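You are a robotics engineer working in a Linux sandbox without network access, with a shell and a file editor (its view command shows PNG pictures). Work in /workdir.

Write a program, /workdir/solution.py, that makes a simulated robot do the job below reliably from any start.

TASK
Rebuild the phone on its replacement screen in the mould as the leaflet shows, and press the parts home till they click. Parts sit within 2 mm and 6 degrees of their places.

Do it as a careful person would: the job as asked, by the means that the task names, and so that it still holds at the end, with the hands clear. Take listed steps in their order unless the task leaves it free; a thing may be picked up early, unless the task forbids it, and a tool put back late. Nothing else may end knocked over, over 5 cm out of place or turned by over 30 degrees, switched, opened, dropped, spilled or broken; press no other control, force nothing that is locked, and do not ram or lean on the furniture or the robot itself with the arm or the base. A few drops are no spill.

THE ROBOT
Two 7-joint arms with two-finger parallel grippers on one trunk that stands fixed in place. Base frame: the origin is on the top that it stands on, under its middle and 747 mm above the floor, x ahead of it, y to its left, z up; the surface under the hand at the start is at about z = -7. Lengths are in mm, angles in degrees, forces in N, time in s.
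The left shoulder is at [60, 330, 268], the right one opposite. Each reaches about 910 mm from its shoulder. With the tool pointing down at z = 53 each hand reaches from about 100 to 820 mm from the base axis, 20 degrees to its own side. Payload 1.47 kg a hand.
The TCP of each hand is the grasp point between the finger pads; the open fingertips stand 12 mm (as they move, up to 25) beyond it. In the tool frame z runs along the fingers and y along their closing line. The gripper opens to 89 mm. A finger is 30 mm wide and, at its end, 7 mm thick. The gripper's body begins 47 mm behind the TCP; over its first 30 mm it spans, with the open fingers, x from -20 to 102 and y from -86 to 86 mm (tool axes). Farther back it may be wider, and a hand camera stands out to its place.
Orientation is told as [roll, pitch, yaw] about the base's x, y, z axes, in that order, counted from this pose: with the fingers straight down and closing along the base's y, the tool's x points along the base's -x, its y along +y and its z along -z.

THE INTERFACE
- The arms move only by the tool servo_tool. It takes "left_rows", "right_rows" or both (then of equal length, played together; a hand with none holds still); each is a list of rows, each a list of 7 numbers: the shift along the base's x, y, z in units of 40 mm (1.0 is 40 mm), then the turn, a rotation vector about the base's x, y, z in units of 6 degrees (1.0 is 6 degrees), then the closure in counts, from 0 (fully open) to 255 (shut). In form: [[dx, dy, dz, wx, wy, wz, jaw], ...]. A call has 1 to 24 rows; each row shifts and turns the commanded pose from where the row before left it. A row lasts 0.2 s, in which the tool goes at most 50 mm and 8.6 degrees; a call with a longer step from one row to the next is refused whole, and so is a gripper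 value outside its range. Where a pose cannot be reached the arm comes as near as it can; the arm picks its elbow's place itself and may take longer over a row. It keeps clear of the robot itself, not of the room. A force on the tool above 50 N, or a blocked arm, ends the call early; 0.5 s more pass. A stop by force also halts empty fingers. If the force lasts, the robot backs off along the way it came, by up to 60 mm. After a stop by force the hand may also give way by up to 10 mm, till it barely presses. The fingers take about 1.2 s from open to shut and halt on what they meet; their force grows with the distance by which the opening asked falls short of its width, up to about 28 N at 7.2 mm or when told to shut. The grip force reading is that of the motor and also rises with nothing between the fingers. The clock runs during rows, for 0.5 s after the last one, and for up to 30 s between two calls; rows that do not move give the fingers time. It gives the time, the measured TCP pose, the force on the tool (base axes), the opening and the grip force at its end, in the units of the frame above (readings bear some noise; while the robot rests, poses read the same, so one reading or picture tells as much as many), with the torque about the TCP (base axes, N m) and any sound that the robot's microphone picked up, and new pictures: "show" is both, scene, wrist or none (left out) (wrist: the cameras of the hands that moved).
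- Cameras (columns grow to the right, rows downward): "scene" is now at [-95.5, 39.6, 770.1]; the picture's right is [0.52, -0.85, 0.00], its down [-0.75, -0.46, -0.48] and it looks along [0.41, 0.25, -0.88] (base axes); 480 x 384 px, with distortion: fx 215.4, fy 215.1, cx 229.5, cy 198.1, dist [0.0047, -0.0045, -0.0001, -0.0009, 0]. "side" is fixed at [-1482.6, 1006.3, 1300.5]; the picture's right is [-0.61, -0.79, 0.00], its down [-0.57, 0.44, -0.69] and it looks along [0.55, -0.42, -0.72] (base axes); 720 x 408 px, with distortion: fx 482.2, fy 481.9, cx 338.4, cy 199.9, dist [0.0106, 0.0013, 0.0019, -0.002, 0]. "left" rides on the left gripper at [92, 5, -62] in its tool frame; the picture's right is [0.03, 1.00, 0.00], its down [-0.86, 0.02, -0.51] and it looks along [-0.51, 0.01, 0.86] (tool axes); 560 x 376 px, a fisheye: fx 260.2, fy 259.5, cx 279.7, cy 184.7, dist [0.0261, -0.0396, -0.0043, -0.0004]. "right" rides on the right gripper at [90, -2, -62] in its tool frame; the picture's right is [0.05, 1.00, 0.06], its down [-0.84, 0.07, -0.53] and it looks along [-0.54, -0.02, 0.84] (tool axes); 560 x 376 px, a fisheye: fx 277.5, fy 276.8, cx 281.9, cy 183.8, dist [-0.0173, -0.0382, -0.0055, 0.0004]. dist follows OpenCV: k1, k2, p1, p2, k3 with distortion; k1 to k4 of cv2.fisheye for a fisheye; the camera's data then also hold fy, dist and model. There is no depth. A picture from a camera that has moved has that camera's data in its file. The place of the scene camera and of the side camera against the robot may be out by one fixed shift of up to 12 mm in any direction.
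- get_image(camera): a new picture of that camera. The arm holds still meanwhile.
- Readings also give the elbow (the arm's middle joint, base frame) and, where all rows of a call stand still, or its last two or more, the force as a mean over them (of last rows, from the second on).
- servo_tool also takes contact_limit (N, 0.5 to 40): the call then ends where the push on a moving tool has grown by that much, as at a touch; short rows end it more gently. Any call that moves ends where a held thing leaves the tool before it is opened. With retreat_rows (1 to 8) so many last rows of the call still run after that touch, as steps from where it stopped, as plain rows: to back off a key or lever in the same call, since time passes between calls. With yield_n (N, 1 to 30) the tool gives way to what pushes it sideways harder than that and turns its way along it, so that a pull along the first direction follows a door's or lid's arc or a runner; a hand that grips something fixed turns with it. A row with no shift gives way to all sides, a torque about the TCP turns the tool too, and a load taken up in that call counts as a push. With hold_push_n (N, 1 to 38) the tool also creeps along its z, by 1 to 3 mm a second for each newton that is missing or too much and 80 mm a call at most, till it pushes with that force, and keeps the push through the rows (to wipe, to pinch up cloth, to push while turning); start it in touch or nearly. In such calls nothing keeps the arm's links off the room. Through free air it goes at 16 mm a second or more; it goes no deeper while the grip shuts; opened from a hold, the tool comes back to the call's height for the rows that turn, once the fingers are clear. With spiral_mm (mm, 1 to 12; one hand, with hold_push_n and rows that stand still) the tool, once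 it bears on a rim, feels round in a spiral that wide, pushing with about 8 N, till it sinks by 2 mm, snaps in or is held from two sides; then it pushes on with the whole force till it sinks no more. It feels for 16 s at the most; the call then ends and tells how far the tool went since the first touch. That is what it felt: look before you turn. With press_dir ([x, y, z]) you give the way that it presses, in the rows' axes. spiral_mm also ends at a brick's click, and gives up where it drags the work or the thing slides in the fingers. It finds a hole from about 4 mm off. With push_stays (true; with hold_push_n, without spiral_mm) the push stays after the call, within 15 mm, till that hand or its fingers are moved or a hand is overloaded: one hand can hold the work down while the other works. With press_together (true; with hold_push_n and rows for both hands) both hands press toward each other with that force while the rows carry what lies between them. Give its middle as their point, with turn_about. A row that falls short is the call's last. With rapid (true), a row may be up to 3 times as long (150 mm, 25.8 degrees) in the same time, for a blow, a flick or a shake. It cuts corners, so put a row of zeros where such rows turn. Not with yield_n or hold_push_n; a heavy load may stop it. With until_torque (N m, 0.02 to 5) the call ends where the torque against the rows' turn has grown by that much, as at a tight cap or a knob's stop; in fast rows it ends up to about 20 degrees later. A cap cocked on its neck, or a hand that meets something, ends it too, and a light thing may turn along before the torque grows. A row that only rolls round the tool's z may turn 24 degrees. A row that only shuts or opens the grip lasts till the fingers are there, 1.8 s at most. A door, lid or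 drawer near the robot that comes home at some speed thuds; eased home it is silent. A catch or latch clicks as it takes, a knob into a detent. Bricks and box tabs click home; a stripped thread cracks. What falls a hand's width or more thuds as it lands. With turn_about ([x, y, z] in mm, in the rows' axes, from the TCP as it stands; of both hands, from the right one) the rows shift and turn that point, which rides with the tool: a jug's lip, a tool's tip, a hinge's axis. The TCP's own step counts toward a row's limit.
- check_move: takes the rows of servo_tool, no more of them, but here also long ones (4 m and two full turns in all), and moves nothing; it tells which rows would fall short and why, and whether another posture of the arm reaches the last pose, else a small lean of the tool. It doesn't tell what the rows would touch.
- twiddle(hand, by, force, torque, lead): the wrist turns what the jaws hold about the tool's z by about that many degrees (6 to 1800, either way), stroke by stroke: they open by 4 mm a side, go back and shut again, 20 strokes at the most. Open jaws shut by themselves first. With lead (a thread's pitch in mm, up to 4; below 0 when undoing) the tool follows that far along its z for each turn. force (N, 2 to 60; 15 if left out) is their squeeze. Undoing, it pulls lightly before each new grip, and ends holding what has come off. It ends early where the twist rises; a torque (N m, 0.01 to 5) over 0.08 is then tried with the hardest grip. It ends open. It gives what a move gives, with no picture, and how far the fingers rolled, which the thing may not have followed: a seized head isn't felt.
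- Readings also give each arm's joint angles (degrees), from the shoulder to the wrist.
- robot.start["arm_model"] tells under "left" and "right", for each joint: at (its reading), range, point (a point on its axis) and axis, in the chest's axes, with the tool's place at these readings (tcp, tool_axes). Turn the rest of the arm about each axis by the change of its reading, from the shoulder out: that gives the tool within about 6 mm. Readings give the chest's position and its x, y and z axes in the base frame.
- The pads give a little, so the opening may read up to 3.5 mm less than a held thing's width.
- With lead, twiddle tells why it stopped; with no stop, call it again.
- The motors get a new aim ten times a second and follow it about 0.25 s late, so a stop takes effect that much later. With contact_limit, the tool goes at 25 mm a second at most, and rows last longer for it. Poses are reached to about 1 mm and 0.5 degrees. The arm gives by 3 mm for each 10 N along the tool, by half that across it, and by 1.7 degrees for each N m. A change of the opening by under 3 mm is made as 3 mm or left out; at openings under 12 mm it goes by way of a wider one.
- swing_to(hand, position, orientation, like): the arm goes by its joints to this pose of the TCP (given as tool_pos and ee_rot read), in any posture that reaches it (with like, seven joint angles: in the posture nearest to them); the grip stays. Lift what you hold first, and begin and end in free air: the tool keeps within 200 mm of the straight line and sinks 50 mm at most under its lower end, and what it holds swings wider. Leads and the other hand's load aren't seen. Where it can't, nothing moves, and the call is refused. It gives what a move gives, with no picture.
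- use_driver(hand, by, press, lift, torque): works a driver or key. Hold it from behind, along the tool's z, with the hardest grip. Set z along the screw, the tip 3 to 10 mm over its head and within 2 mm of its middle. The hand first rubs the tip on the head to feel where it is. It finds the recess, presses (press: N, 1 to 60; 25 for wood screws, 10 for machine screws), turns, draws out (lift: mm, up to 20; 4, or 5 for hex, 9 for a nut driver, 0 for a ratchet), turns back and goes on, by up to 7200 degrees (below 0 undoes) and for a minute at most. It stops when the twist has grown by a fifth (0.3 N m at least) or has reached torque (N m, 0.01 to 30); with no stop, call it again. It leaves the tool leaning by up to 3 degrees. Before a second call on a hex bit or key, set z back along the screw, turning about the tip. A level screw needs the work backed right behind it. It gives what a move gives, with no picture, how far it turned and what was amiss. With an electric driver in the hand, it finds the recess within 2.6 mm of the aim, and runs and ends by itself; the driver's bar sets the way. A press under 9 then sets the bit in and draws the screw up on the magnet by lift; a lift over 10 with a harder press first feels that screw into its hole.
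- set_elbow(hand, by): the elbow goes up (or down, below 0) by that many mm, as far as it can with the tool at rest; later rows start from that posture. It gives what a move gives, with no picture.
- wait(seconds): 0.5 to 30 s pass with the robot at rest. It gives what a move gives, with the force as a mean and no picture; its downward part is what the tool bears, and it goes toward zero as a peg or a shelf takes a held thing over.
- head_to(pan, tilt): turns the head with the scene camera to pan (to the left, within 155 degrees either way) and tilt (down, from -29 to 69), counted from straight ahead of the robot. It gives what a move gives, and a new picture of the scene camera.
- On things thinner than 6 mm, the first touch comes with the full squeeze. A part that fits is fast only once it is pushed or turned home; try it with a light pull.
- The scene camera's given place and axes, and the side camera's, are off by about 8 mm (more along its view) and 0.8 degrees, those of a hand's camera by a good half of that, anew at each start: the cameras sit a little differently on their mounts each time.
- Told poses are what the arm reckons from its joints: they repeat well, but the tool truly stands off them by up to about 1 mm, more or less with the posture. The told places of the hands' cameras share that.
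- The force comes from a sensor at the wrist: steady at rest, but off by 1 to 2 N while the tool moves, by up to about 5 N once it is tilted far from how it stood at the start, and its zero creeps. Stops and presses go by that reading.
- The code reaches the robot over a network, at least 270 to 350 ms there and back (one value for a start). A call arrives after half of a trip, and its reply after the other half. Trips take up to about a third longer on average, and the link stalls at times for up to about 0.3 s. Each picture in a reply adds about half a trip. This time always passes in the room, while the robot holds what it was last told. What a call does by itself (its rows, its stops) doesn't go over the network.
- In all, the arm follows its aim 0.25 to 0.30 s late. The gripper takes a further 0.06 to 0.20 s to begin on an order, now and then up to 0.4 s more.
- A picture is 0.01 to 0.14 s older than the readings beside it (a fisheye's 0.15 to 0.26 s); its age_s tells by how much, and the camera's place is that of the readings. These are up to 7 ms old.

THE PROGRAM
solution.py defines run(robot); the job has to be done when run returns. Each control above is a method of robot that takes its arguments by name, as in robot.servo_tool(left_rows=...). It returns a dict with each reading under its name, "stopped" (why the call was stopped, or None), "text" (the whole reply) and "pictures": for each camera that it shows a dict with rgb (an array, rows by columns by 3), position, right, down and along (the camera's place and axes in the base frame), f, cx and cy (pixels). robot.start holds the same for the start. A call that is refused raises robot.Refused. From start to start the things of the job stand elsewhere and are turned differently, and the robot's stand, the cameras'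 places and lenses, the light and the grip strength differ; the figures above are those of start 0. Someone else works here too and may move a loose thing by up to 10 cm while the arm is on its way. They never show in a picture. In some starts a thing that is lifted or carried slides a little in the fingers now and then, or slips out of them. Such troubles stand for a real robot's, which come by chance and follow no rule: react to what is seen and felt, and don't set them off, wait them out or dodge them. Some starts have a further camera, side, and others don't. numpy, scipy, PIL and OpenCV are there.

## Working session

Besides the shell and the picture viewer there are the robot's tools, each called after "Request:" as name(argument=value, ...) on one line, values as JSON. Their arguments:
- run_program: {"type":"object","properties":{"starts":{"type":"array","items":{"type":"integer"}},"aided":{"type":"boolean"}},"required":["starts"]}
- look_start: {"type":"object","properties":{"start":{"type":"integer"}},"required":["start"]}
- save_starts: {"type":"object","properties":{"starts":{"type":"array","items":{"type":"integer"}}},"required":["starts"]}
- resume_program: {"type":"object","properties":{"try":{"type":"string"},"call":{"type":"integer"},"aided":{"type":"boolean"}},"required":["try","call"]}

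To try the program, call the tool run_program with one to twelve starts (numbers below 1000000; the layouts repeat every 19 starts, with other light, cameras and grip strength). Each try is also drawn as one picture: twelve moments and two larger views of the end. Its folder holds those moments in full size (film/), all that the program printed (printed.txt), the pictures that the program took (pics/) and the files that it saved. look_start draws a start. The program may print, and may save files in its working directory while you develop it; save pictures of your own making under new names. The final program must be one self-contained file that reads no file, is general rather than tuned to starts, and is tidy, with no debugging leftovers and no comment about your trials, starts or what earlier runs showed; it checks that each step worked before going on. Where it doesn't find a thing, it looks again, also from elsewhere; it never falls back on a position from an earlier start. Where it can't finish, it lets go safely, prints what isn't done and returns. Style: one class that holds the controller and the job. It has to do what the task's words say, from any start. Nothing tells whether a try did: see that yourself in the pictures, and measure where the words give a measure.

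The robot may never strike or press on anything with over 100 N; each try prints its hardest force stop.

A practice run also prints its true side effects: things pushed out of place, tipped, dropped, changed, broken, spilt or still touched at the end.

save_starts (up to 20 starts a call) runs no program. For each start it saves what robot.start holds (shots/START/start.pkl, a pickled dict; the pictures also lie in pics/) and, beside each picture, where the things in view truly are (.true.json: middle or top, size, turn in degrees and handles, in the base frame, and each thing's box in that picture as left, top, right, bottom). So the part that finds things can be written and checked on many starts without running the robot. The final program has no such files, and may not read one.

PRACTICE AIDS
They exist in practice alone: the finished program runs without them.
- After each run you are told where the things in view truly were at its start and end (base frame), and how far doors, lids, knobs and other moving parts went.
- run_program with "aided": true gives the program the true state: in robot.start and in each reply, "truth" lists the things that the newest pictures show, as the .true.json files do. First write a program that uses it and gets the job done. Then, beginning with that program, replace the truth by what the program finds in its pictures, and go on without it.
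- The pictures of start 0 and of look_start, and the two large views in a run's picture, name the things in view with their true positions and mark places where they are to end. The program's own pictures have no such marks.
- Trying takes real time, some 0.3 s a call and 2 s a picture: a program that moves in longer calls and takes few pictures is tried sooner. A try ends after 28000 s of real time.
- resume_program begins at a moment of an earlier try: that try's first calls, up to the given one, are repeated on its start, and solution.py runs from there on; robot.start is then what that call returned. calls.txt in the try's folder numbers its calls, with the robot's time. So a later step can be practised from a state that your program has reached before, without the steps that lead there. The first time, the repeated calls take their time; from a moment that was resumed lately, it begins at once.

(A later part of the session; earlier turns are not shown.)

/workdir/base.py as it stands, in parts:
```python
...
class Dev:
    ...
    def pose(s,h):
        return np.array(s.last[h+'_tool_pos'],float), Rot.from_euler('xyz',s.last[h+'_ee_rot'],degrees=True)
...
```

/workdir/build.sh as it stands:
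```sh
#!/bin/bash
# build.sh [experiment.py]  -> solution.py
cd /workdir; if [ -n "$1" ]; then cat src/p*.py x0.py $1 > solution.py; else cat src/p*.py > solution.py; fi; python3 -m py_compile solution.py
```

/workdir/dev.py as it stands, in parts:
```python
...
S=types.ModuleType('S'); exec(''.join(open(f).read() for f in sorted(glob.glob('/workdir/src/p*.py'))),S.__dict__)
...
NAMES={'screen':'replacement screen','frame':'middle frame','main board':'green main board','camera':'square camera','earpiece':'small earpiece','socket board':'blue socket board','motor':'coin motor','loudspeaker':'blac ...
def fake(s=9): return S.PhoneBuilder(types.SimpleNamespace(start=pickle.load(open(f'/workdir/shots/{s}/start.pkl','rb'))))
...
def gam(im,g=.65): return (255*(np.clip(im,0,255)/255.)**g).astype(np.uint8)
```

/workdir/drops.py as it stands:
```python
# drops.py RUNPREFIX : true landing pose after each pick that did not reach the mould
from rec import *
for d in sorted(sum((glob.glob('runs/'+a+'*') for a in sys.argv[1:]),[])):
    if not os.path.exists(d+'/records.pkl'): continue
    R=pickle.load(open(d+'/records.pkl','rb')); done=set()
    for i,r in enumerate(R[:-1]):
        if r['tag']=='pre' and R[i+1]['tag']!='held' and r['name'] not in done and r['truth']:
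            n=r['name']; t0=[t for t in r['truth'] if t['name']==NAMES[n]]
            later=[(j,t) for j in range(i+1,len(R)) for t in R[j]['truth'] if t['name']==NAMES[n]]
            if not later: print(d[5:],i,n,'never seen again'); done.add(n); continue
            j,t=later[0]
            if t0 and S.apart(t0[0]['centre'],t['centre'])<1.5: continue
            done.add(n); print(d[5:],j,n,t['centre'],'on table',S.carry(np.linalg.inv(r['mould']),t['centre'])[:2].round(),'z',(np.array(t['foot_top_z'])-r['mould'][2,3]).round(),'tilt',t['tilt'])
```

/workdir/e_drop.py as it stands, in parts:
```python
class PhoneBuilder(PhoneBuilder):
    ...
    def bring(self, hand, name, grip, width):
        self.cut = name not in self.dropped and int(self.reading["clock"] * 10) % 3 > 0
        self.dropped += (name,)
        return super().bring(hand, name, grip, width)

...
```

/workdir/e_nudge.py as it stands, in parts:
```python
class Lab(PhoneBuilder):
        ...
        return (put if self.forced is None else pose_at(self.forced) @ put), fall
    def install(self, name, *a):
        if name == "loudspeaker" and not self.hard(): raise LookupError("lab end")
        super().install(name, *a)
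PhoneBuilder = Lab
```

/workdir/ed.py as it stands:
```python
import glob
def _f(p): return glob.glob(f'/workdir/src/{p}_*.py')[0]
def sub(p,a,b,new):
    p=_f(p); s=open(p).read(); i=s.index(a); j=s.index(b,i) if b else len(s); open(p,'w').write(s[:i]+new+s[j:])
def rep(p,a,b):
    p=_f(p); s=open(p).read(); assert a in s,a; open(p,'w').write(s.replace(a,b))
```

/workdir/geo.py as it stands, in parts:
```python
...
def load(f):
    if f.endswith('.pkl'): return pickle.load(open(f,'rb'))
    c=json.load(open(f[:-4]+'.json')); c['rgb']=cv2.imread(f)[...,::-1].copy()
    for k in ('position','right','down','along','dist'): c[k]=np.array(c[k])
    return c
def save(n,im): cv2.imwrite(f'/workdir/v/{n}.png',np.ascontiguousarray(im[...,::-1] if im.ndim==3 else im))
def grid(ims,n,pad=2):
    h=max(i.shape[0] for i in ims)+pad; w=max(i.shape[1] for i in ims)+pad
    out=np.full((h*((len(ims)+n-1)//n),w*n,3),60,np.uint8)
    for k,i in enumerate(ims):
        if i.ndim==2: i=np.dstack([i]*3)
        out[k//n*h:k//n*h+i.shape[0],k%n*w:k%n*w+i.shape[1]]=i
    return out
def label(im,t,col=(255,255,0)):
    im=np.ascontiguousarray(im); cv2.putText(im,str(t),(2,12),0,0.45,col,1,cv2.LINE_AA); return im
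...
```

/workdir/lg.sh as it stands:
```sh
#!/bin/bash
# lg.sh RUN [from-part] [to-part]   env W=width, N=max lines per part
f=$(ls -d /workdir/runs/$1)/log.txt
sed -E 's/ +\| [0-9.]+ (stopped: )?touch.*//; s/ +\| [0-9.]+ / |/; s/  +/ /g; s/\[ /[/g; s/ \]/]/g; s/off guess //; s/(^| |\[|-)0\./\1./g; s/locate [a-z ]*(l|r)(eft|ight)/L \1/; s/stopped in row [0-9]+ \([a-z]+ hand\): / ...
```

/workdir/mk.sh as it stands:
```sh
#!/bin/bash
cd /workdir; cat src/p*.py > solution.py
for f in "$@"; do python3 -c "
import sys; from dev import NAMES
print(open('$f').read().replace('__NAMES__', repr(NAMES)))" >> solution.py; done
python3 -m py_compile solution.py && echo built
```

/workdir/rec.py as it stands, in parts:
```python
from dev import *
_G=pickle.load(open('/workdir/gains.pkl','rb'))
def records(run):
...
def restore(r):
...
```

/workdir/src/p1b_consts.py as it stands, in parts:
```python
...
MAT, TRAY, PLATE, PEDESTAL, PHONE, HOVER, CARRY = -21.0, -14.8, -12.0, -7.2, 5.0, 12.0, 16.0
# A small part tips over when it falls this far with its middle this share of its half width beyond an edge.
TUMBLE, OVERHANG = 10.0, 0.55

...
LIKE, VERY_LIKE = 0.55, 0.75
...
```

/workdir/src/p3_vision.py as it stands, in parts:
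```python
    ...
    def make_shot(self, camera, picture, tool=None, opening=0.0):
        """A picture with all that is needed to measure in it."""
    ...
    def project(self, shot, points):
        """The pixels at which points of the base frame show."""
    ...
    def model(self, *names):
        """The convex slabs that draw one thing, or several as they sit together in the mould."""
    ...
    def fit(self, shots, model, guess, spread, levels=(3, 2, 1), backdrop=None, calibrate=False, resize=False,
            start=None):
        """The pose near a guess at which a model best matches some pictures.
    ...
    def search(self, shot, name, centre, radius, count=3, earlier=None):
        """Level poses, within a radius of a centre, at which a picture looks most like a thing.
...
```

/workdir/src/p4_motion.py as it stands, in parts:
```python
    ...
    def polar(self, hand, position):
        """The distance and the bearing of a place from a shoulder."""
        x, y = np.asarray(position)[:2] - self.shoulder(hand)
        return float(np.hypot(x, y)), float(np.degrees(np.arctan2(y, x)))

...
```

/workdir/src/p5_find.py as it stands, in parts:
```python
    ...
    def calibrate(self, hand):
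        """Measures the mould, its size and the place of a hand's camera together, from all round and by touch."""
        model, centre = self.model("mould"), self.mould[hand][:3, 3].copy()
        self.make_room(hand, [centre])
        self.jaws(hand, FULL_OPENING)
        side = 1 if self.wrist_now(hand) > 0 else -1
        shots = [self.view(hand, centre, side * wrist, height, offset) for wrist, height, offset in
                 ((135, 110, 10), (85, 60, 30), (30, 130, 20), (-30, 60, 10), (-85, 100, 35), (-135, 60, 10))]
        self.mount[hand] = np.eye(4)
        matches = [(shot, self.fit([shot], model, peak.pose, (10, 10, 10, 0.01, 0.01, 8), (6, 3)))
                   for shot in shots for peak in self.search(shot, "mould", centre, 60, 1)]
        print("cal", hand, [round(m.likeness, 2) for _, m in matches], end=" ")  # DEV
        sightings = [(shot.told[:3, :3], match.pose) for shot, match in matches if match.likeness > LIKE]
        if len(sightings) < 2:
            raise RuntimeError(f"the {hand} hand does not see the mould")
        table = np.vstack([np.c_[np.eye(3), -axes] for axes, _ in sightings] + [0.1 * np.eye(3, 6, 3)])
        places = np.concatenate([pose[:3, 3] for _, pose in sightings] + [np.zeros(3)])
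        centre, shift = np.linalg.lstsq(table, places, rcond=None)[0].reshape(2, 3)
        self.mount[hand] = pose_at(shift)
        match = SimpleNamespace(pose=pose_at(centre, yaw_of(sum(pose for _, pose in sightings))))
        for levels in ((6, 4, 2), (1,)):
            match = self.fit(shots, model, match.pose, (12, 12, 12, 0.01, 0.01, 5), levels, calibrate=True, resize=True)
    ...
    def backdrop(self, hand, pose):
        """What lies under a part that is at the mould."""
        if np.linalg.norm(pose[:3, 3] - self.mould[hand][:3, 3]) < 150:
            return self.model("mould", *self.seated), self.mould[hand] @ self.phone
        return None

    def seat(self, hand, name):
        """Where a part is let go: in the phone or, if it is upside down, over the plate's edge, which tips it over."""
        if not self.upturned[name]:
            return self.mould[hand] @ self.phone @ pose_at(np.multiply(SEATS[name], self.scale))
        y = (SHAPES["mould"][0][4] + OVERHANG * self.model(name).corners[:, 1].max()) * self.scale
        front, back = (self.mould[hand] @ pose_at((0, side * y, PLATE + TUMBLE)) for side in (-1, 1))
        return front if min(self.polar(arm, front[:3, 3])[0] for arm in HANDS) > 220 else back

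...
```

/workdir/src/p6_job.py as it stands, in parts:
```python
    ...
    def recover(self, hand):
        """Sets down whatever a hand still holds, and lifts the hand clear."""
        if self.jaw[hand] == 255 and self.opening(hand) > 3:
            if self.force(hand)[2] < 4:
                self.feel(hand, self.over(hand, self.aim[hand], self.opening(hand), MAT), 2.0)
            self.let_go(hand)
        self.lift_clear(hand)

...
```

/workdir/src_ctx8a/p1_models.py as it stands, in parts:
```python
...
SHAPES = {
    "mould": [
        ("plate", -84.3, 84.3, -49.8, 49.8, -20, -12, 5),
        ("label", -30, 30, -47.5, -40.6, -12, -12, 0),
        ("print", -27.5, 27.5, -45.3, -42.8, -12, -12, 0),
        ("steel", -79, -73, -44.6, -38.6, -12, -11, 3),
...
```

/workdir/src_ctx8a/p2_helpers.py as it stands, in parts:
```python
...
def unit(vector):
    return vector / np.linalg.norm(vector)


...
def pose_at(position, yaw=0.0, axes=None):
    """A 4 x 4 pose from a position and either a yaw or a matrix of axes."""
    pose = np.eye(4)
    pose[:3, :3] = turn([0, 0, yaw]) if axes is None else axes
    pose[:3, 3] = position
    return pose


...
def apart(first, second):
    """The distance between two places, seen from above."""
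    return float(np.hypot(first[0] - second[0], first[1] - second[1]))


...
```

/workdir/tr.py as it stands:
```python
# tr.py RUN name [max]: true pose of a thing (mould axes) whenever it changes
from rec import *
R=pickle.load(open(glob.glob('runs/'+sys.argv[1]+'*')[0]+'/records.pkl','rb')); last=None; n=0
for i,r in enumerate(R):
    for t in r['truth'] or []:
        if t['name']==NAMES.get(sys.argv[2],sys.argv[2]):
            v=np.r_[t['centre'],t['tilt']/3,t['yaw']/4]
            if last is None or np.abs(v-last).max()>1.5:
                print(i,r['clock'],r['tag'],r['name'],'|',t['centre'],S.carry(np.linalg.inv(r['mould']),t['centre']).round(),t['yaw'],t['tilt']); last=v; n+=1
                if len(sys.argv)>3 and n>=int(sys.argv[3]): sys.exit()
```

```bash
cd /workdir && cat > /tmp/e4.py <<'EOF'
import sys; sys.path.insert(0,'/workdir')
from ed import *
sub('p5','        matches = [(shot, self.fit([shot], model, peak.pose','        if len(sightings) < 2:','''        sightings = []
        for shot in shots:
            guesses = [self.mould[hand]] + [peak.pose for peak in self.search(shot, "mould", centre, 60, 2)]
            match = max((self.fit([shot], model, guess, (10, 10, 10, 0.01, 0.01, 8), (6, 3)) for guess in guesses),
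                        key=lambda match: match.likeness)
            sightings += [(shot.told[:3, :3], match.pose)] * (match.likeness > LIKE)
            print(round(match.likeness, 2), end=" ")  # DEV
''')
rep('p1b','''TUMBLE, OVERHANG = 10.0, 0.55''','''TUMBLE, OVERHANG = {"camera": 3.0, "earpiece": 2.5, "motor": 12.0}, 0.5''')
sub('p5','        y = (SHAPES["mould"][0][4]','        return front if','''        y = (SHAPES["mould"][0][4] + OVERHANG * self.model(name).corners[:, 0].max()) * self.scale
        front, back = (self.mould[hand] @ pose_at((0, side * y, PLATE + TUMBLE[name]), 90) for side in (-1, 1))
''')
EOF
python3 /tmp/e4.py; ./build.sh; cat > u44.py <<'EOF'
# regression: mould in scene pictures; survey on recorded shots
from rec import *
MM=pickle.load(open('moulds.pkl','rb')); o=[]
for d in sorted(glob.glob('shots/*'),key=lambda d:int(d[6:])):
    s=int(d[6:]); B=fake(s); shot=B.make_shot('scene',B.robot.start['pictures']['scene'])
    for k,p in enumerate(B.search(shot,'mould',np.array([280,0,15.]),520,6)):
        m=B.fit([shot],B.model('mould'),p.pose,(20,20,.01,.01,.01,10),(1,1))
        if m.likeness>.75: break
    e=S.apart(m.pose[:3,3],MM[s%19][:3,3])
    if k or e>22 or m.likeness<.8: o.append((s,k,round(m.likeness,2),round(e)))
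print(o)
for pat in sys.argv[1:]:
 for d in sorted(glob.glob(f'runs/{pat}*')):
  try: R=[r for r in records(d[5:]) if r['tag']=='survey']
  except Exception: continue
  if not R: continue
  T={t['name']:t for r in R for t in r['truth']}; best={n:[0,0] for n in S.ORDER}
  for r in R:
    B,(s,)=restore(r)
    for n in S.ORDER:
        for p in B.search(s,n,r['centre'],164,2):
            bad=int(S.apart(T[NAMES[n]]['centre'],p.pose[:3,3])>12); best[n][bad]=max(best[n][bad],round(p.score,2))
  print(d[5:],{n:v for n,v in best.items() if v[0]<.72 or v[0]-v[1]<.12},flush=True)
EOF
timeout 570 python3 u44.py 044 042_start7
```

```text
[(6, 1, 0.95, 2), (10, 1, 0.95, 2), (11, 1, 0.91, 1), (20, 1, 0.88, 18), (29, 1, 0.95, 29), (48, 0, 0.93, 39)]
044_start76 {}
044_start78 {'shield': [0.92, 0.81]}
044_start79 {'shield': [0.91, 0.81]}
044_start82 {}
044_start87 {'cover': [0.63, 0.57]}
```

```bash
cd /workdir
python3 - <<'EOF'
s=open('/workdir/e_drop.py').read()
s=s.replace('''int(self.reading["clock"] * 10) % 3 > 0''','''int(self.reading["clock"] * 10) % 3 > 0 and self.polar("left", self.mould["left"][:3, 3])[0] > 190''')
s+='''
    def install(self, name, *a):
        try:
            super().install(name, *a)
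        except (RuntimeError, LookupError) as e:
            print("!!! NOT SEATED", name, e)
            if name in ("screen", "frame"): raise
            self.recover(self.working); self.upturned[name] = False; self.places.pop(name, None)

    def check_loose_parts(self):
        pass
'''
open('/workdir/e_drop.py','w').write(s)
EOF
./mk.sh e_drop.py
```

```text
built
```

Request:
run_program(starts=[84,95,97,101], aided=true)

```text
start 84: the program ran to its end; ended at 1912 s after 664 calls; force stops 0; side effects: none; picture: runs/045_start84/film.png
truly, at the start (base frame, mm): replacement screen middle [223.0, 601.0, 16.0], turned -1.0 degrees; small earpiece middle [144.0, 4.0, 16.0], turned 74.0 degrees; coin motor middle [144.0, -55.0, 16.0], turned 76.0 degrees; middle frame middle [220.0, 517.0, 17.0], turned -23.0 degrees; green main board middle [236.0, 28.0, 15.0], turned -103.0 degrees; square camera middle [239.0, -63.0, 17.0], turned -77.0 degrees; blue socket board middle [143.0, 126.0, 15.0], turned -74.0 degrees; black loudspeaker middle [144.0, 62.0, 16.0], turned 81.0 degrees; flat battery middle [241.0, 113.0, 16.0], turned 114.0 degrees; steel shield middle [239.0, -16.0, 15.0], turned 100.0 degrees; blue rear cover middle [231.0, 686.0, 14.0], turned 179.0 degrees; leaflet middle [464.0, 172.0, 142.0], turned -100.0 degrees; component rest middle [190.0, 37.0, 7.0], turned -89.0 degrees; shell rest middle [227.0, 603.0, 7.0], turned -93.0 degrees
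truly, at the end (base frame, mm): replacement screen middle [197.0, 283.0, 21.0], turned -92.0 degrees; middle frame middle [197.0, 283.0, 24.0], turned -92.0 degrees; green main board middle [196.0, 244.0, 25.0], turned -91.0 degrees; blue socket board middle [204.0, 328.0, 25.0], turned -93.0 degrees; flat battery middle [198.0, 289.0, 26.0], turned -91.0 degrees; steel shield middle [196.0, 250.0, 27.0], turned -90.0 degrees; blue rear cover middle [197.0, 283.0, 28.0], turned -92.0 degrees; leaflet middle [464.0, 172.0, 142.0], turned -100.0 degrees
Trying again: the fingers missed the earpiece.
Trying again: the fingers missed the earpiece.
END 1912.1 11

start 95: the program ran to its end; ended at 3789 s after 977 calls; force stops 0; side effects: none; picture: runs/045_start95/film.png
truly, at the start (base frame, mm): replacement screen middle [263.0, 535.0, 10.0], turned 166.0 degrees; small earpiece middle [193.0, -14.0, 10.0], turned 91.0 degrees; coin motor middle [295.0, -57.0, 10.0], turned 88.0 degrees; middle frame middle [248.0, 445.0, 10.0], turned 145.0 degrees; green main board middle [267.0, 38.0, 10.0], turned -52.0 degrees; square camera middle [214.0, -66.0, 11.0], turned -93.0 degrees; blue socket board middle [174.0, 45.0, 10.0], turned 126.0 degrees; black loudspeaker middle [159.0, 108.0, 10.0], turned 101.0 degrees; flat battery middle [241.0, 114.0, 11.0], turned -73.0 degrees; steel shield middle [283.0, -13.0, 9.0], turned -84.0 degrees; blue rear cover middle [280.0, 618.0, 7.0], turned -17.0 degrees; leaflet middle [536.0, 251.0, 117.0], turned -73.0 degrees; component rest middle [225.0, 29.0, 1.0], turned -73.0 degrees; shell rest middle [262.0, 531.0, 1.0], turned -102.0 degrees
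truly, at the end (base frame, mm): replacement screen middle [294.0, 284.0, 15.0], turned -91.0 degrees; middle frame middle [294.0, 284.0, 18.0], turned -91.0 degrees; green main board middle [294.0, 244.0, 19.0], turned -89.0 degrees; blue socket board middle [300.0, 330.0, 19.0], turned -91.0 degrees; black loudspeaker middle [255.0, 264.0, 4.0], turned -178.0 degrees; flat battery middle [294.0, 291.0, 20.0], turned -91.0 degrees; steel shield middle [294.0, 250.0, 21.0], turned -92.0 degrees; blue rear cover middle [294.0, 284.0, 22.0], turned -91.0 degrees; leaflet middle [536.0, 251.0, 117.0], turned -73.0 degrees
Trying again: the screen did not get to the mould.
Trying again: the fingers missed the screen.
Trying again: the frame did not get to the mould.
Trying again: the earpiece did not get to the mould.
Trying again: the socket board did not get to the mould.
Trying again: the motor did not get to the mould.
Trying again: the loudspeaker did not get to the mould.
Trying again: the loudspeaker is no longer seen where it was.
Trying again: the fingers missed the loudspeaker.
Trying again: the fingers missed the loudspeaker.
Trying again: the fingers missed the loudspeaker.
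Trying again: the fingers missed the loudspeaker.
!!! NOT SEATED loudspeaker the loudspeaker would not go home
Trying again: the battery did not get to the mould.
Trying again: the shield did not get to the mould.
Trying again: the cover did not get to the mould.
END 3788.8 10

start 97: the program ran to its end; ended at 3330 s after 998 calls; force stops 0; side effects: none; picture: runs/045_start97/film.png
truly, at the start (base frame, mm): replacement screen middle [301.0, -339.0, 12.0], turned -173.0 degrees; small earpiece middle [330.0, 107.0, 13.0], turned 45.0 degrees; coin motor middle [325.0, 224.0, 13.0], turned 41.0 degrees; middle frame middle [308.0, -434.0, 12.0], turned -173.0 degrees; green main board middle [247.0, 149.0, 12.0], turned 36.0 degrees; square camera middle [380.0, 153.0, 14.0], turned -117.0 degrees; blue socket board middle [280.0, 60.0, 12.0], turned 19.0 degrees; black loudspeaker middle [229.0, 6.0, 13.0], turned 71.0 degrees; flat battery middle [170.0, 77.0, 14.0], turned 47.0 degrees; steel shield middle [284.0, 188.0, 12.0], turned 33.0 degrees; blue rear cover middle [317.0, -525.0, 9.0], turned -176.0 degrees; battery carton middle [583.0, 223.0, 90.0], turned -98.0 degrees; battery carton middle [584.0, 232.0, 52.0], turned -104.0 degrees; leaflet middle [599.0, -155.0, 123.0], turned -90.0 degrees; battery carton middle [583.0, 223.0, 15.0], turned -97.0 degrees; shell rest middle [307.0, -429.0, 3.0], turned 95.0 degrees
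truly, at the end (base frame, mm): replacement screen middle [277.0, -143.0, 18.0], turned -89.0 degrees; small earpiece middle [278.0, -195.0, 22.0], turned -88.0 degrees; coin motor middle [256.0, -97.0, 22.0], turned 11.0 degrees; middle frame middle [277.0, -143.0, 21.0], turned -89.0 degrees; green main board middle [277.0, -183.0, 22.0], turned -88.0 degrees; square camera middle [294.0, -193.0, 23.0], turned -175.0 degrees; blue socket board middle [282.0, -96.0, 22.0], turned -89.0 degrees; black loudspeaker middle [282.0, -96.0, 25.0], turned -89.0 degrees; flat battery middle [277.0, -136.0, 23.0], turned -89.0 degrees; steel shield middle [278.0, -178.0, 24.0], turned 90.0 degrees; blue rear cover middle [277.0, -143.0, 25.0], turned -89.0 degrees
Trying again: the screen did not get to the mould.
Trying again: the frame did not get to the mould.
Trying again: the earpiece did not get to the mould.
Trying again: the socket board did not get to the mould.
Trying again: the motor did not get to the mould.
Trying again: something is in the way of the motor.
Trying again: something is in the way of the motor.
Trying again: something is in the way of the motor.
Trying again: the fingers missed the motor.
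Trying again: something is in the way of the motor.
Trying again: the loudspeaker did not get to the mould.
Trying again: the battery did not get to the mould.
Trying again: the shield did not get to the mould.
Trying again: the right hand does not get to its place.
Trying again: the right hand does not get to its place.
Trying again: the right hand does not get to its place.
Trying again: the right hand does not get to its place.
Trying again: the right hand does not get to its place.
!!! NOT SEATED shield the shield would not go home
Trying again: the cover did not get to the mould.
END 3329.9 10

start 101: the program ran to its end; ended at 5450 s after 1436 calls; force stops 0; side effects: none; picture: runs/045_start101/film.png
truly, at the start (base frame, mm): replacement screen middle [251.0, -127.0, 13.0], turned -159.0 degrees; middle frame middle [235.0, -38.0, 14.0], turned 19.0 degrees; green main board middle [293.0, 555.0, 14.0], turned -87.0 degrees; blue socket board middle [206.0, 670.0, 14.0], turned 69.0 degrees; black loudspeaker middle [204.0, 608.0, 15.0], turned -92.0 degrees; flat battery middle [300.0, 651.0, 15.0], turned 75.0 degrees; steel shield middle [288.0, 509.0, 14.0], turned 90.0 degrees; blue rear cover middle [226.0, 55.0, 11.0], turned 13.0 degrees; leaflet middle [583.0, 167.0, 124.0], turned -101.0 degrees; shell rest middle [239.0, -37.0, 5.0], turned -85.0 degrees; component rest middle [246.0, 569.0, 6.0], turned -95.0 degrees
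truly, at the end (base frame, mm): replacement screen middle [290.0, 266.0, 21.0], turned -95.0 degrees; middle frame middle [290.0, 266.0, 24.0], turned -95.0 degrees; green main board middle [286.0, 224.0, 25.0], turned -94.0 degrees; square camera middle [232.0, 345.0, 3.0], turned -115.0 degrees; blue socket board middle [252.0, 404.0, -1.0], turned 154.0 degrees; black loudspeaker middle [299.0, 313.0, 25.0], turned -96.0 degrees; flat battery middle [291.0, 273.0, 26.0], turned -96.0 degrees; steel shield middle [287.0, 231.0, 27.0], turned -98.0 degrees; blue rear cover middle [290.0, 266.0, 28.0], turned -96.0 degrees
Trying again: the screen did not get to the mould.
Trying again: the fingers missed the frame.
Trying again: the main board did not get to the mould.
Trying again: the camera did not get to the mould.
Trying again: the fingers missed the camera.
Trying again: the fingers missed the camera.
Trying again: the camera is no longer seen where it was.
Trying again: the fingers missed the camera.
!!! NOT SEATED camera the camera would not go home
Trying again: the earpiece did not get to the mould.
Trying again: the fingers missed the earpiece.
Trying again: the fingers missed the earpiece.
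Trying again: the fingers missed the earpiece.
Trying again: the fingers missed the earpiece.
Trying again: the fingers missed the earpiece.
Trying again: the socket board did not get to the mould.
Trying again: the fingers missed the socket board.
Trying again: the socket board did not get to the mould.
!!! NOT SEATED socket board the socket board was not found
Trying again: the motor did not get to the mould.
!!! NOT SEATED loudspeaker the loudspeaker would not go home
Trying again: the shield did not get to the mould.
END 5450.2 8
```

```bash
cd /workdir; python3 drops.py 045 | cut -c1-150; W=130 ./lg.sh 045_start84 earpiece socket | grep -v "^ ll" ; echo; W=130 N=24 ./lg.sh 045_start97 shield cover
```

```text
045_start101 8 screen [279.0, 173.0, 20.0] on table [93. -2.] z [-23.  23.] tilt 20
045_start101 24 main board [286.0, 249.0, 26.0] on table [17. -2.] z [4. 9.] tilt 3
045_start101 34 camera [232.0, 345.0, 3.0] on table [-74. -65.] z [-22. -11.] tilt 90
045_start101 166 earpiece [271.0, 271.0, 25.0] on table [ -3. -19.] z [4. 7.] tilt 0
045_start101 184 socket board [271.0, 456.0, 10.0] on table [-188.  -38.] z [-16.  -4.] tilt 34
045_start101 357 motor [281.0, 365.0, 0.0] on table [-98. -18.] z [-22. -19.] tilt 0
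045_start101 388 shield [294.0, 283.0, 29.0] on table [-18.   2.] z [ 8. 10.] tilt 0
045_start84 40 earpiece [144.0, 1.0, 16.0] on table [284. -44.] z [-6. -3.] tilt 0
045_start95 9 screen [284.0, 351.0, 23.0] on table [-67. -11.] z [-3. 20.] tilt 9
045_start95 41 earpiece [241.0, 100.0, 14.0] on table [184. -51.] z [-1.  2.] tilt 0
045_start95 49 socket board [297.0, 323.0, 21.0] on table [-39.   3.] z [5. 8.] tilt 0
045_start95 60 motor [290.0, 163.0, -6.0] on table [122.  -3.] z [-21. -18.] tilt 0
045_start95 70 loudspeaker [255.0, 271.0, 4.0] on table [ 14. -39.] z [-12.  -9.] tilt 0
045_start95 210 battery [290.0, 278.0, 22.0] on table [ 7. -4.] z [ 6. 11.] tilt 0
045_start95 218 shield [276.0, -29.0, 0.0] on table [314. -14.] z [-15. -13.] tilt 0
045_start95 228 cover [288.0, 424.0, 8.0] on table [-139.   -8.] z [-15.   2.] tilt 6
045_start97 8 screen [303.0, -339.0, 12.0] on table [196.  25.] z [-7. -4.] tilt 0
045_start97 19 frame [290.0, -288.0, 8.0] on table [144.  12.] z [-22.   3.] tilt 10
045_start97 38 earpiece [303.0, -50.0, -3.0] on table [-93.  29.] z [-21. -18.] tilt 0
045_start97 46 socket board [277.0, -41.0, -3.0] on table [-102.    3.] z [-21. -19.] tilt 0
045_start97 56 motor [267.0, -43.0, -3.0] on table [-100.   -8.] z [-21. -18.] tilt 0
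045_start97 74 loudspeaker [274.0, -83.0, 26.0] on table [-60.  -1.] z [ 6. 12.] tilt 7
045_start97 82 battery [259.0, -60.0, 16.0] on table [-83. -16.] z [-22.  21.] tilt 31
045_start97 90 shield [273.0, -46.0, -3.0] on table [-97.  -2.] z [-21. -19.] tilt 180
045_start97 170 cover [281.0, -165.0, 27.0] on table [22.  5.] z [ 8. 13.] tilt 1
== earpiece 956.2
 L r [.93,.29] [-.1 -.1 1.5 . -. 6.1] z -5.44
 way right (0,0,0,0,3,0,3.2,10) 3.9 risk .0 r 344 577
lifted .0 [.1 -.2 -.4]
TA: the fingers missed the earpiece.
 L r [-.01u,-.1u,.92,.3] [-2.2 -.7 -. . -. -1.8] z -5.48
 way right (0,180,0,0,-3,0,3.2,10) 5.4 risk .0 r 342 577
grip False [-.45 .08 .36] 6.7 .0 [.3 -.2 -.6] lifted .0 [.2 -.2 .]
TA: the fingers missed the earpiece.
 L r UP [.49u,.08u,-.3,-.22,.89u,.55u,.89u,.15u,.12,.12] [-9.5 .3 -8.3 . -. 15.6] z -13.82
 way right (1,0,0,180,0,0,.2,2) .6 risk .0 r 332 639
 held .86 .76 [-.38 -. -.02 -. . .05] put 0 False [.1 -.01 .37] fall .2
 L r [.45u,.26u,.6,.17,.43u,.66u,.43u,.17u,.89,.89,-.61] [6.3 -1.6 -12.1 . . -177.9] z -20.56
 way right (1,0,9,180,0,0,7.2,7) 6.4 risk .0 r 643 570
 held .75 .79 [-.2 .23 -.02 -. -. -.05] put 3 False [-.16 .07 -.54] fall 6.3
 L r [-.17u,.04u,.87,.08] [.1 .5 -.6 . . .] z 3.54
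 offset [. .24 .36 -. .01 -.03]
 touch ('right',0) 13 1.5 .35 pressed [. . 9.] [.32 -.26 -.65] False
 L r [-.0u,.13u,.85,.05] [.4 -. .4 -. . -.] z 3.78
 offset [.34 -.04 .61 -. .01 -.05]

== shield 1808.2
 L l [.89,.33] [.4 .1 1.6 . -. 3.4] z -5.88
 way left (0,180,0,0,0,0,1.1,0) .6 risk .0 r 260 540
 ll .93 1.0 [-.03 -.39 -.04] grip False [-.18 .5 -.38] 50.2 50.0 [.2 -.1 .3] lifted 50.0 [-.1 . -.3]
FORCED DROP 17 28
TA: the shield did not get to the mould.
 sighting 2 1.05 [274. -46. -2.] 
 L l [.7,.72,.7,-.01,.7,.11] [-.5 .7 -1.9 -1.1 -.1 179.8] z -21.13
 way left (1,0,0,0,0,0,3.1,0) 14.5 risk 12.8 r 431 550
 touch ('left',0) 18 2.2 .19 slid [21.5 10.6 .] [20.8 10.5 8.1 -.1] [-1.3 -1.2 3.8]
 L l [.84,.19] [1.7 -3.6 -.3 -. . .2] z -21.44
 way left (1,0,0,0,12,0,1.7,12) 6.2 risk 1.5 r 429 549
 ll .84 1.0 [-.33 .14 -.02] grip True [.5 .31 .38] 18.1 18.0 [-.5 .8 3.5] lifted 18.0 [-.3 . .]
 held .37 .9 [-.11 -.42 -.01 1.28 .04 .02] put 1 True [.25 -.47 .09] fall 1.5
 L l [.03,.23,.44,.07,.44,.17] [-28.6 3.1 -.8 . -. .3] z 6.07
 sighting 13 .73 [275. -113. 19.] 
 L l [.38,.02,.39,.39,.29,.32,.38] [.6 1.1 1.4 -7.2 -10.5 -2.6] z 3.35
 sighting 14 .71 [117. -254. 2.] 
 L l [.72,-.2,.7,.41,.72,.84] [-.7 -22.6 -1.2 . . .2] z -16.5
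 touch ('left',5) 29 -5.9 -5.38 slid [10.1 -.1 -.] [9.7 -.2 -5.3 -.] [-.1 -.2 .3]
 |left hand out of reach,approached as far as the arm can: row 3 (row 3: the arm would meet the other arm; short by 7.0 mm and .0 
 |left hand out of reach,approached as far as the arm can: row 10 (row 10: the arm would meet the other arm; short by 3.0 mm and .
 |left hand out of reach,approached as far as the arm can: row 1 (row 1: the arm would meet the other arm; short by 20.0 mm and .0
 |left hand out of reach,approached as far as the arm can: row 1 (row 1: the arm would meet the other arm; short by 3.0 mm and .0 
```

```bash
cd /workdir && W=120 N=44 ./lg.sh 045_start95 loud battery | tail -39; python3 rv.py 045_start95 loudspeaker | grep locate | cut -c1-130 | sed 's/  */ /g;s/loudspeaker//' | head -8
```

```text
TA: the loudspeaker did not get to the mould.
 sighting 0 1.03 [254. 275. -1.] 
 L l [.83,-.11] [-1.2 3.4 3.1 . . .7] z -12.37
 way left (0,0,-9,0,0,0,2.5,0) 15.2 risk 13.4 r 212 241
 touch ('left',4) 25 -9.0 4.55 slid [-10.4 -. -.] [-10. -.3 -5. .] [-.9 -.5 -.5]
 L l [.03,.41,.86,.4,.86,.41] [.1 10.2 .1 . . .2] z -12.21
 way left (0,0,-9,0,0,0,2.5,0) 15.2 risk 13.4 r 213 241
 touch ('left',0) 18 2.2 3.85 slid [-8.5 -14.5 .] [-8.4 -14.6 -2.5 .] [-.5 -.4 -.5]
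 L l [-1.54,-1.52,.87,.1,.87,.42] [-14.4 8.8 -.2 . . .1] z -12.36
 way left (0,0,-9,0,0,0,2.5,0) 15.2 risk 13.4 r 212 241
 touch ('left',4) 26 -8.8 .74 slid [-10.3 -.4 .] [-10. -.3 -4. .] [. 2.5 2.4]
 L l [.73,.07,.45,.38,.73,.24] [.1 -3.4 .2 -. . .1] z -12.15
 way left (0,0,0,0,-3,0,2.5,3) 15.6 risk 13.4 r 202 240
 ll .27 1.0 [.42 .02 -.02] TA: the loudspeaker is no longer seen where it was.
 L l [.73,-.06,.73,.15,.45,.39] [-.1 .3 .3 -. . -.2] z -11.98
 sighting 14 .69 [167. 108. .] 
 L l [.46,.03,.62,.46,.65,.47] [-1.3 8.4 4.4 -. -. -1.2] z -9.63
 way left (1,180,0,0,0,0,2.5,0) 2.2 risk 1.0 r 247 240
 ll .6 1.0 [-.15 -.43 .06] grip False [.14 -.55 .11] 17.1 14.7 [-.2 -.5 -.2] lifted .0 [-.1 -.2 -.1]
TA: the fingers missed the loudspeaker.
 L l [.63,.6,.63,.46,.63,.46] [-.2 .2 -.1 -. . .2] z -9.69
 way left (0,0,0,0,0,0,2.5,0) 2.7 risk .0 r 247 240
 ll .48 1.0 [.74 -.45 -.08] grip False [.03 -.07 -.54] 32.5 30.7 [-.3 -.5 -.2] lifted .0 [.2 . .]
TA: the fingers missed the loudspeaker.
 L l [.64,.61,.64,.46,.64,.43] [.3 -. .4 -. . .3] z -9.32
 way left (1,180,0,0,0,0,2.5,0) 5.2 risk 1.0 r 246 240
 ll .58 1.0 [-.36 -.21 -.03] grip False [.38 -.48 .1] 17.1 14.7 [-.3 -.3 -.1] lifted .0 [-.1 . -.3]
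TA: the fingers missed the loudspeaker.
 L l [.63,.6,.64,.46,.64,.27] [. -. -.1 -. . -.3] z -9.47
 way left (0,0,0,0,0,0,2.5,0) 5.7 risk .0 r 246 240
 ll .51 1.0 [.3 -.53 -.05] grip False [-.27 -.32 -.36] 32.5 30.7 [-.2 -.4 .] lifted .0 [-.2 -.4 -.1]
TA: the fingers missed the loudspeaker.
 L l [.64,.62,.65,.46,.65,.46] [. -. -.3 -. -. .1] z -9.72
 sighting 17 .63 [171. 42. -2.] 
 L l [.24,.5,.17,.53,.46,.54,.5] [1. -7.5 5. . . -179.8] z -10.83
 sighting 19 .61 [303. 247. 19.] 
 L l [.23,.12,.29,.15,.31,.22] [4. -2.3 -3.5 -. -. 14.5] z 1.25
 sighting 20 .58 [309. 323. -.] 
 L l [.06,.11,.04,.26,.15,-.02] [11. 17.1 17.1 -. . 60.5] z 2.68
68 locate  l [159.3 108.1 8.1 -0. 0. 101. ] 0.94 ([159.0, 108.0, 10.0], 9.0, 101.0, 0)
71 locate  l [ 255.4 271.7 1.7 0. 0. -178.8] 0.83 ([255.0, 271.0, 4.0], 2.0, -179.0, 0)
72 locate  l [ 255.5 271.5 1.9 0. 0. -178.7] 0.86 ([255.0, 271.0, 4.0], 2.0, -179.0, 0)
73 locate  l [ 255.4 271.5 1.6 0. 0. -178.6] 0.87 ([255.0, 271.0, 4.0], 2.0, -179.0, 0)
74 locate  l [ 255.2 264.9 1.8 -0. 0. -178.5] 0.73 ([255.0, 264.0, 4.0], 2.0, -178.0, 0)
76 locate  l [ 255.2 264.6 2.1 -0. 0. -178.6] 0.73 ([255.0, 264.0, 4.0], 2.0, -178.0, 0)
92 locate  l [159.4 104.4 4.5 -0. -0. 106.9] 0.65 ([255.0, 264.0, 4.0], 2.0, -178.0, 0)
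94 locate  l [159.2 104.1 4.4 -0. 0. 107.1] 0.63 ([255.0, 264.0, 4.0], 2.0, -178.0, 0)
```

```bash
cd /workdir && W=120 ./lg.sh 045_start101 earpiece motor | grep -v "^lifted" | sed 's/^ ll [^g]*//' ; python3 tr.py 045_start101 "socket board" | cut -c1-100| tail -5
```

```text
== earpiece 2057.3
 L l [.92,.34] [-. .3 -.4 -. -. 3.9] z -7.5
 way left (0,180,0,0,0,0,4.3,0) 2.2 risk .0 r 250 249
grip False [.5 .24 .33] 7.2 6.7 [.8 -.2 -.5] lifted 6.7 [.2 . -.1]
FORCED DROP 25 35
TA: the earpiece did not get to the mould.
 sighting 0 1.22 [270. 270. 24.] 
 L l [.18u,-.01u,.89,.2] [.2 -.3 -1. -. -. .6] z 3.35
 way left (1,180,9,180,0,0,2.6,0) 1.9 risk .0 r 213 250
grip True [.18 -.24 3.62] 13.8 .0 [.5 -.4 .2] |the held thing left the tool
TA: the fingers missed the earpiece.
 L l [.17u,-.01u,.9,.19] [.2 -.1 .3 -. . -.6] z 3.67
 way left (0,180,0,180,0,0,4.3,0) 2.2 risk .0 r 216 250
grip True [-.28 -.42 3.6] 7.2 .0 [.6 -.2 .] lifted .0 [. .1 .]
TA: the fingers missed the earpiece.
 L l [.16u,-.02u,.91,.22] [-.2 -.1 -.2 -. -. .6] z 3.5
 way left (1,0,0,0,3,0,2.1,3) 3.5 risk .0 r 225 250
grip True [-.84 .17 3.38] 13.8 .0 [1.4 .2 1.2] |the held thing left the tool
TA: the fingers missed the earpiece.
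 L l [.15u,-.01u,.91,.27] [-.9 1.5 -.2 -. -. 2.4] z 3.39
 way left (0,180,-9,180,0,0,4.3,0) 4.3 risk .0 r 225 262
grip True [-.48 .12 3.8] 7.2 .0 [.6 -.3 -.1] |the held thing left the tool
TA: the fingers missed the earpiece.
 L l [.14u,-.01u,.9,.22] [-.1 .1 .1 -. . .1] z 3.5
 way left (1,180,0,180,-3,0,2.1,3) 5.0 risk .0 r 212 250
grip True [-.12 -.09 3.68] 13.8 .0 [.8 -.4 .5] |the held thing left the tool
TA: the fingers missed the earpiece.
 L l [.1u,-.1u,.9,.12] [-2.7 -.1 . -. -. -9.] z 3.51
 way left (0,180,-13,180,0,0,4.3,0) 6.1 risk .0 r 231 266
grip True [.12 1. 1.82] 7.2 6.7 [.7 -.3 -.2] lifted 6.7 [.1 -.3 .]
 held .63 .28 [.05 -.79 .01 . . .03] put 0 False [-.03 -.27 .5] fall 2.5
 L l [.31u,-.02u,.88,.04] [-.5 -.8 -1.1 . . -.9] z 3.53
 offset [-.22 -. .14 -.02 .01 -.75]
 touch ('left',0) 0 .0 .57 pressed [-2. 1. 10.] [1. -.41 .27] False
 L l [.29u,-.12u,.9,-.1] [.3 -.3 -.5 . . -.3] z 3.28
 offset [. -.22 -.12 -.02 .01 -1.08]
== socket board 2357.6
 L l [.9,.22] [-.3 .4 -.3 . -. 1.5] z -7.4
 way left (0,180,0,0,0,0,5.7,0) 2.9 risk .0 r 370 241
grip False [-.05 .47 -.01] 35.7 35.5 [1.4 -.8 -.4] lifted 35.5 [.3 -.4 .]
FORCED DROP 20 34
TA: the socket board did not get to the mould.
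 sighting 0 1.15 [269. 455. 4.] 
 L l [-.31,-.25,-.25] [-.2 -1.4 2.3 2.3 -28. -1.2] z -13.72
 sighting 0 1.13 [212. 490. 4.] 
 L l [.91,.24] [.3 -.4 -.7 . -. -.] z -16.24
 way left (1,180,0,0,-12,0,4.1,12) 9.0 risk 3.0 r 219 237
grip True [-.82 .06 1.22] 17.6 16.6 [1.6 -.8 2.7] |the held thing left the tool
TA: the fingers missed the socket board.
 L l [.91,.25] [-.6 -.1 .2 . -. 1.4] z -16.08
 way left (0,180,0,0,-12,0,4.1,12) 9.5 risk 3.5 r 213 242
grip True [-.39 -1.09 1.09] 35.7 35.1 [.1 -.8 5.6] lifted 35.1 [-.2 -.3 -.5]
 |the held thing left the tool
TA: the socket board did not get to the mould.
 sighting 7 .83 [239. 348. 5.] 
 L l [.49,.11,.48,.46,.49,.46] [1. -1.7 .8 . . 10.4] z -13.78
 sighting 17 .65 [255. 326. 25.] 
 L l [-.2,-.24,.46,.46,.45,.46] [26.1 -10.5 -18.7 -1.9 10.9 6.] z -13.17
 sighting 17 .63 [252. 405. 2.] 
 L l [.25,.24,.25,.25] [-. 1. -3.6 -. . .] z -21.72
 sighting 16 .65 [239. 349. 5.] 
 L l [.48,.12,.5,.46,.47,.47] [.7 -.7 -.4 . . 6.4] z -14.92
 sighting 23 .51 [238. 315. 26.] 
 L l [-.06,-.08,-.08,.45,.46,.46] [-16.3 24.6 -21.1 . -. -18.8] z -14.49
 sighting 23 .44 [252. 405. 1.] 
 L l [.25,.24,.25,.25] [-.1 .6 -3. -. . -.2] z -21.55
 sighting 23 .39 [239. 349. 5.] 
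 L l [.46,.12,.5,.47,.5,.47] [.2 -.6 -.2 . . 3.6] z -14.91
!!! NOT SEATED socket board the socket board was not found
0 57.7 cal mould | [206.0, 670.0, 14.0] [-395. -119.   -6.] 69.0 0
184 2412.6 again socket board | [271.0, 456.0, 10.0] [-188.  -38.  -10.] -16.0 34
185 2430.1 locate socket board | [213.0, 489.0, 5.0] [-215.  -99.  -15.] 17.0 0
191 2528.1 again socket board | [252.0, 404.0, -1.0] [-134.  -52.  -21.] 154.0 180
```

```bash
cd /workdir
python3 rv.py 045_start97 shield | grep locate | head -4 | cut -c1-60; python3 rv.py 045_start101 "socket board" | grep locate | grep " 252\| 251" | cut -c1-60|head -3;  python3 rv.py 045_start101 camera | grep locate | cut -c1-120 | head -5
```

```text
88 locate shield l [284.1 188.3  11.4   0.   -0.   33.4] 0.8
93 locate shield l [273.1 -46.3  -3.8  -0.1   0.7 -85.1] 0.7
94 locate shield l [291.3 -35.8  -4.1  -0.    0.  -84.9] 0.8
97 locate shield l [ 279.1 -148.5   23.8    0.    -0.   -89.
32 locate camera l [193.3 475.7  12.5   0.    0.   89.6] 0.92 ([194.0, 476.0, 16.0], 13.0, -90.0, 0)
40 locate camera l [291.9 332.9  20.1   0.   -0.   83.2] 0.41 ([232.0, 345.0, 3.0], -2.0, -115.0, 90)
47 locate camera l [300.3 332.3  18.1   0.    0.   83.9] 0.55 ([232.0, 345.0, 3.0], -2.0, -115.0, 90)
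56 locate camera r [291.2 332.3  21.6   0.   -0.    3. ] 0.37 ([232.0, 345.0, 3.0], -2.0, -115.0, 90)
70 locate camera l [301.2 331.5  20.2   0.    0.   -3.4] 0.51 ([232.0, 345.0, 3.0], -2.0, -115.0, 90)
```

```bash
cd /workdir && cat > cr.py <<'EOF'
# cr.py half zoom ncol RUN@x,y,z@from@n ... : closest views of a point
from rec import *
half,z,nc=int(sys.argv[1]),float(sys.argv[2]),int(sys.argv[3]); ims=[]
for a in sys.argv[4:]:
    run,p,i0,n=a.split('@'); p=np.array(eval(p),float); R=records(run); C=[]
    i0=eval(i0); i0=i0 if isinstance(i0,tuple) else (i0,len(R))
    for i in range(*i0):
        for k,s in enumerate(R[i]['shots'][:1 if R[i]['tag']=='again' else 9]):
            d=p-s['lens']['position']; C.append((np.linalg.norm(d)/max(S.unit(d)@s['lens']['along'],.01)**2,i,k))
    for _,i,k in sorted(C)[:int(n)]:
        B,shots=restore(R[i]); s=shots[k]; c=B.project(s,p).round().astype(int)
        im=np.pad(gam(s.rgb),((half,half),(half,half),(0,0)))[c[1]:c[1]+2*half,c[0]:c[0]+2*half]
        ims.append(label(cv2.resize(im,None,fx=z,fy=z,interpolation=cv2.INTER_CUBIC).copy(),f'{i}:{k}'))
save('a',grid(ims,nc))
EOF
python3 cr.py 60 1.5 6 045_start97@284,188,12@88,89@1 045_start97@291,-36,-3@94,96@2 045_start101@252,404,-1@191,350@1 045_start101@232,345,3@34@2
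```

```text
(no output)
```

View /workdir/v/a.png

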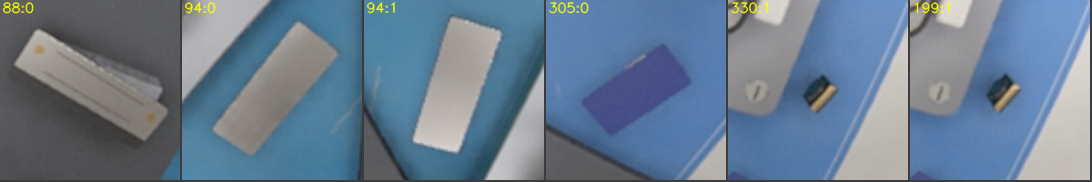

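```bash
cd /workdir && W=400 ./lg.sh 045_start97 shield cover | tail -n +19 | sed -E 's/hand out of reach,approached as far as the arm can: row [0-9]+ \(//; s/the arm would meet//; s/short by //; s/ and [.0-9]+ degrees.*//' | cut -c1-100 | uniq | head -36; cat > u45.py <<'EOF'
from rec import *
import copy
base=copy.deepcopy(S.SHAPES['frame']); Rs=[r for run in ('044_start76','044_start78','044_start82','042_start74','042_start58') for r in records(run) if r['tag']=='locate' and r['name']=='frame']
for rim,wall in ((2.4,2.3),(3.3,2.3),(3.3,2.9),(2.9,2.9)):
    S.SHAPES['frame']=[(*s[:6],rim if s[6]==2.4 else wall if s[6]==2.3 else s[6],*s[7:]) for s in base]; A=[]
    for r in Rs:
        B,shots=restore(r); B.models={}; m=B.fit(shots,B.model('frame'),r['pose'],(4,4,4,.01,.01,5),(2,1),B.backdrop(r['hand'],r['pose']))
        A.append((m.likeness,m.pose[2,3]-r['pose'][2,3],sum(x.cost for x in m.matches),S.apart(m.pose[:3,3],r['pose'][:3,3])))
    print(rim,wall,np.mean(A,0).round(3))
EOF
python3 u45.py
```

```text
 L l [.72,-.2,.7,.41,.72,.84] [-.7 -22.6 -1.2 . . .2] z -16.5
 touch ('left',5) 29 -5.9 -5.38 slid [10.1 -.1 -.] [9.7 -.2 -5.3 -.] [-.1 -.2 .3]
 |left row 3:  the other arm; 7.0 mm
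 |left row 10:  the other arm; 3.0 mm
 |left row 1:  the other arm; 20.0 mm
 |left row 1:  the other arm; 3.0 mm
 |left row 1:  the other arm; 13.0 mm
 |left row 1:  the other arm; 3.0 mm
 |left row 1:  the other arm; 34.0 mm
 L r [.49,-.33,.77,.65,.77,.68] [-5.9 26.1 .8 . . .1] z -15.18
 L r [.76,-.29] [2.3 -1.9 -1.1 . . -.3] z -16.29
 touch ('right',5) 30 -7.4 -5.44 slid [10. . -.] [10. .2 -5.6 -.] [-1.2 -.1 -.6]
 |right row 3:  the robot's body; 6.0 mm
 |right row 4:  the robot's body; 5.0 mm
 |right row 1:  the robot's body; 14.0 mm
 |right row 2:  the robot's body; 5.0 mm
 |right row 1:  the robot's body; 14.0 mm
 |right row 2:  the robot's body; 5.0 mm
 L r [.71,.72,.72,.64,.64,.72] [-4. -.5 .1 12.3 5.1 -170.6] z -16.16
 |right row 1:  the robot's body; 14.0 mm
 |right row 2:  the robot's body; 5.0 mm
 |right row 4:  the robot's body; .0 mm
TA: the right hand does not get to its place.
 |right row 1:  the robot's body; 6.0 mm
 |right row 2:  the robot's body; 5.0 mm
 |right row 1:  the robot's body; 13.0 mm
 |right row 2:  the robot's body; 5.0 mm
 |right row 1:  the robot's body; 13.0 mm
 |right row 2:  the robot's body; 4.0 mm
 |right row 1:  the robot's body; 13.0 mm
 |right row 2:  the robot's body; 5.0 mm
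 |right row 1:  the robot's body; 32.0 mm
 |right row 1:  the robot's body; 24.0 mm
 |left row 11:  the other arm; 40.0 mm
 |left row 3:  the other arm; 10.0 mm
 L l [.03,-.04,.03] [-.4 .3 -.4 -. -. -.2] z -16.98
2.4 2.3 [     0.86     -0.01 145776.4       0.01]
3.3 2.3 [     0.85     -0.14 147107.49      0.02]
3.3 2.9 [     0.85     -0.23 143651.09      0.02]
2.9 2.9 [     0.86     -0.17 141959.69      0.02]
```

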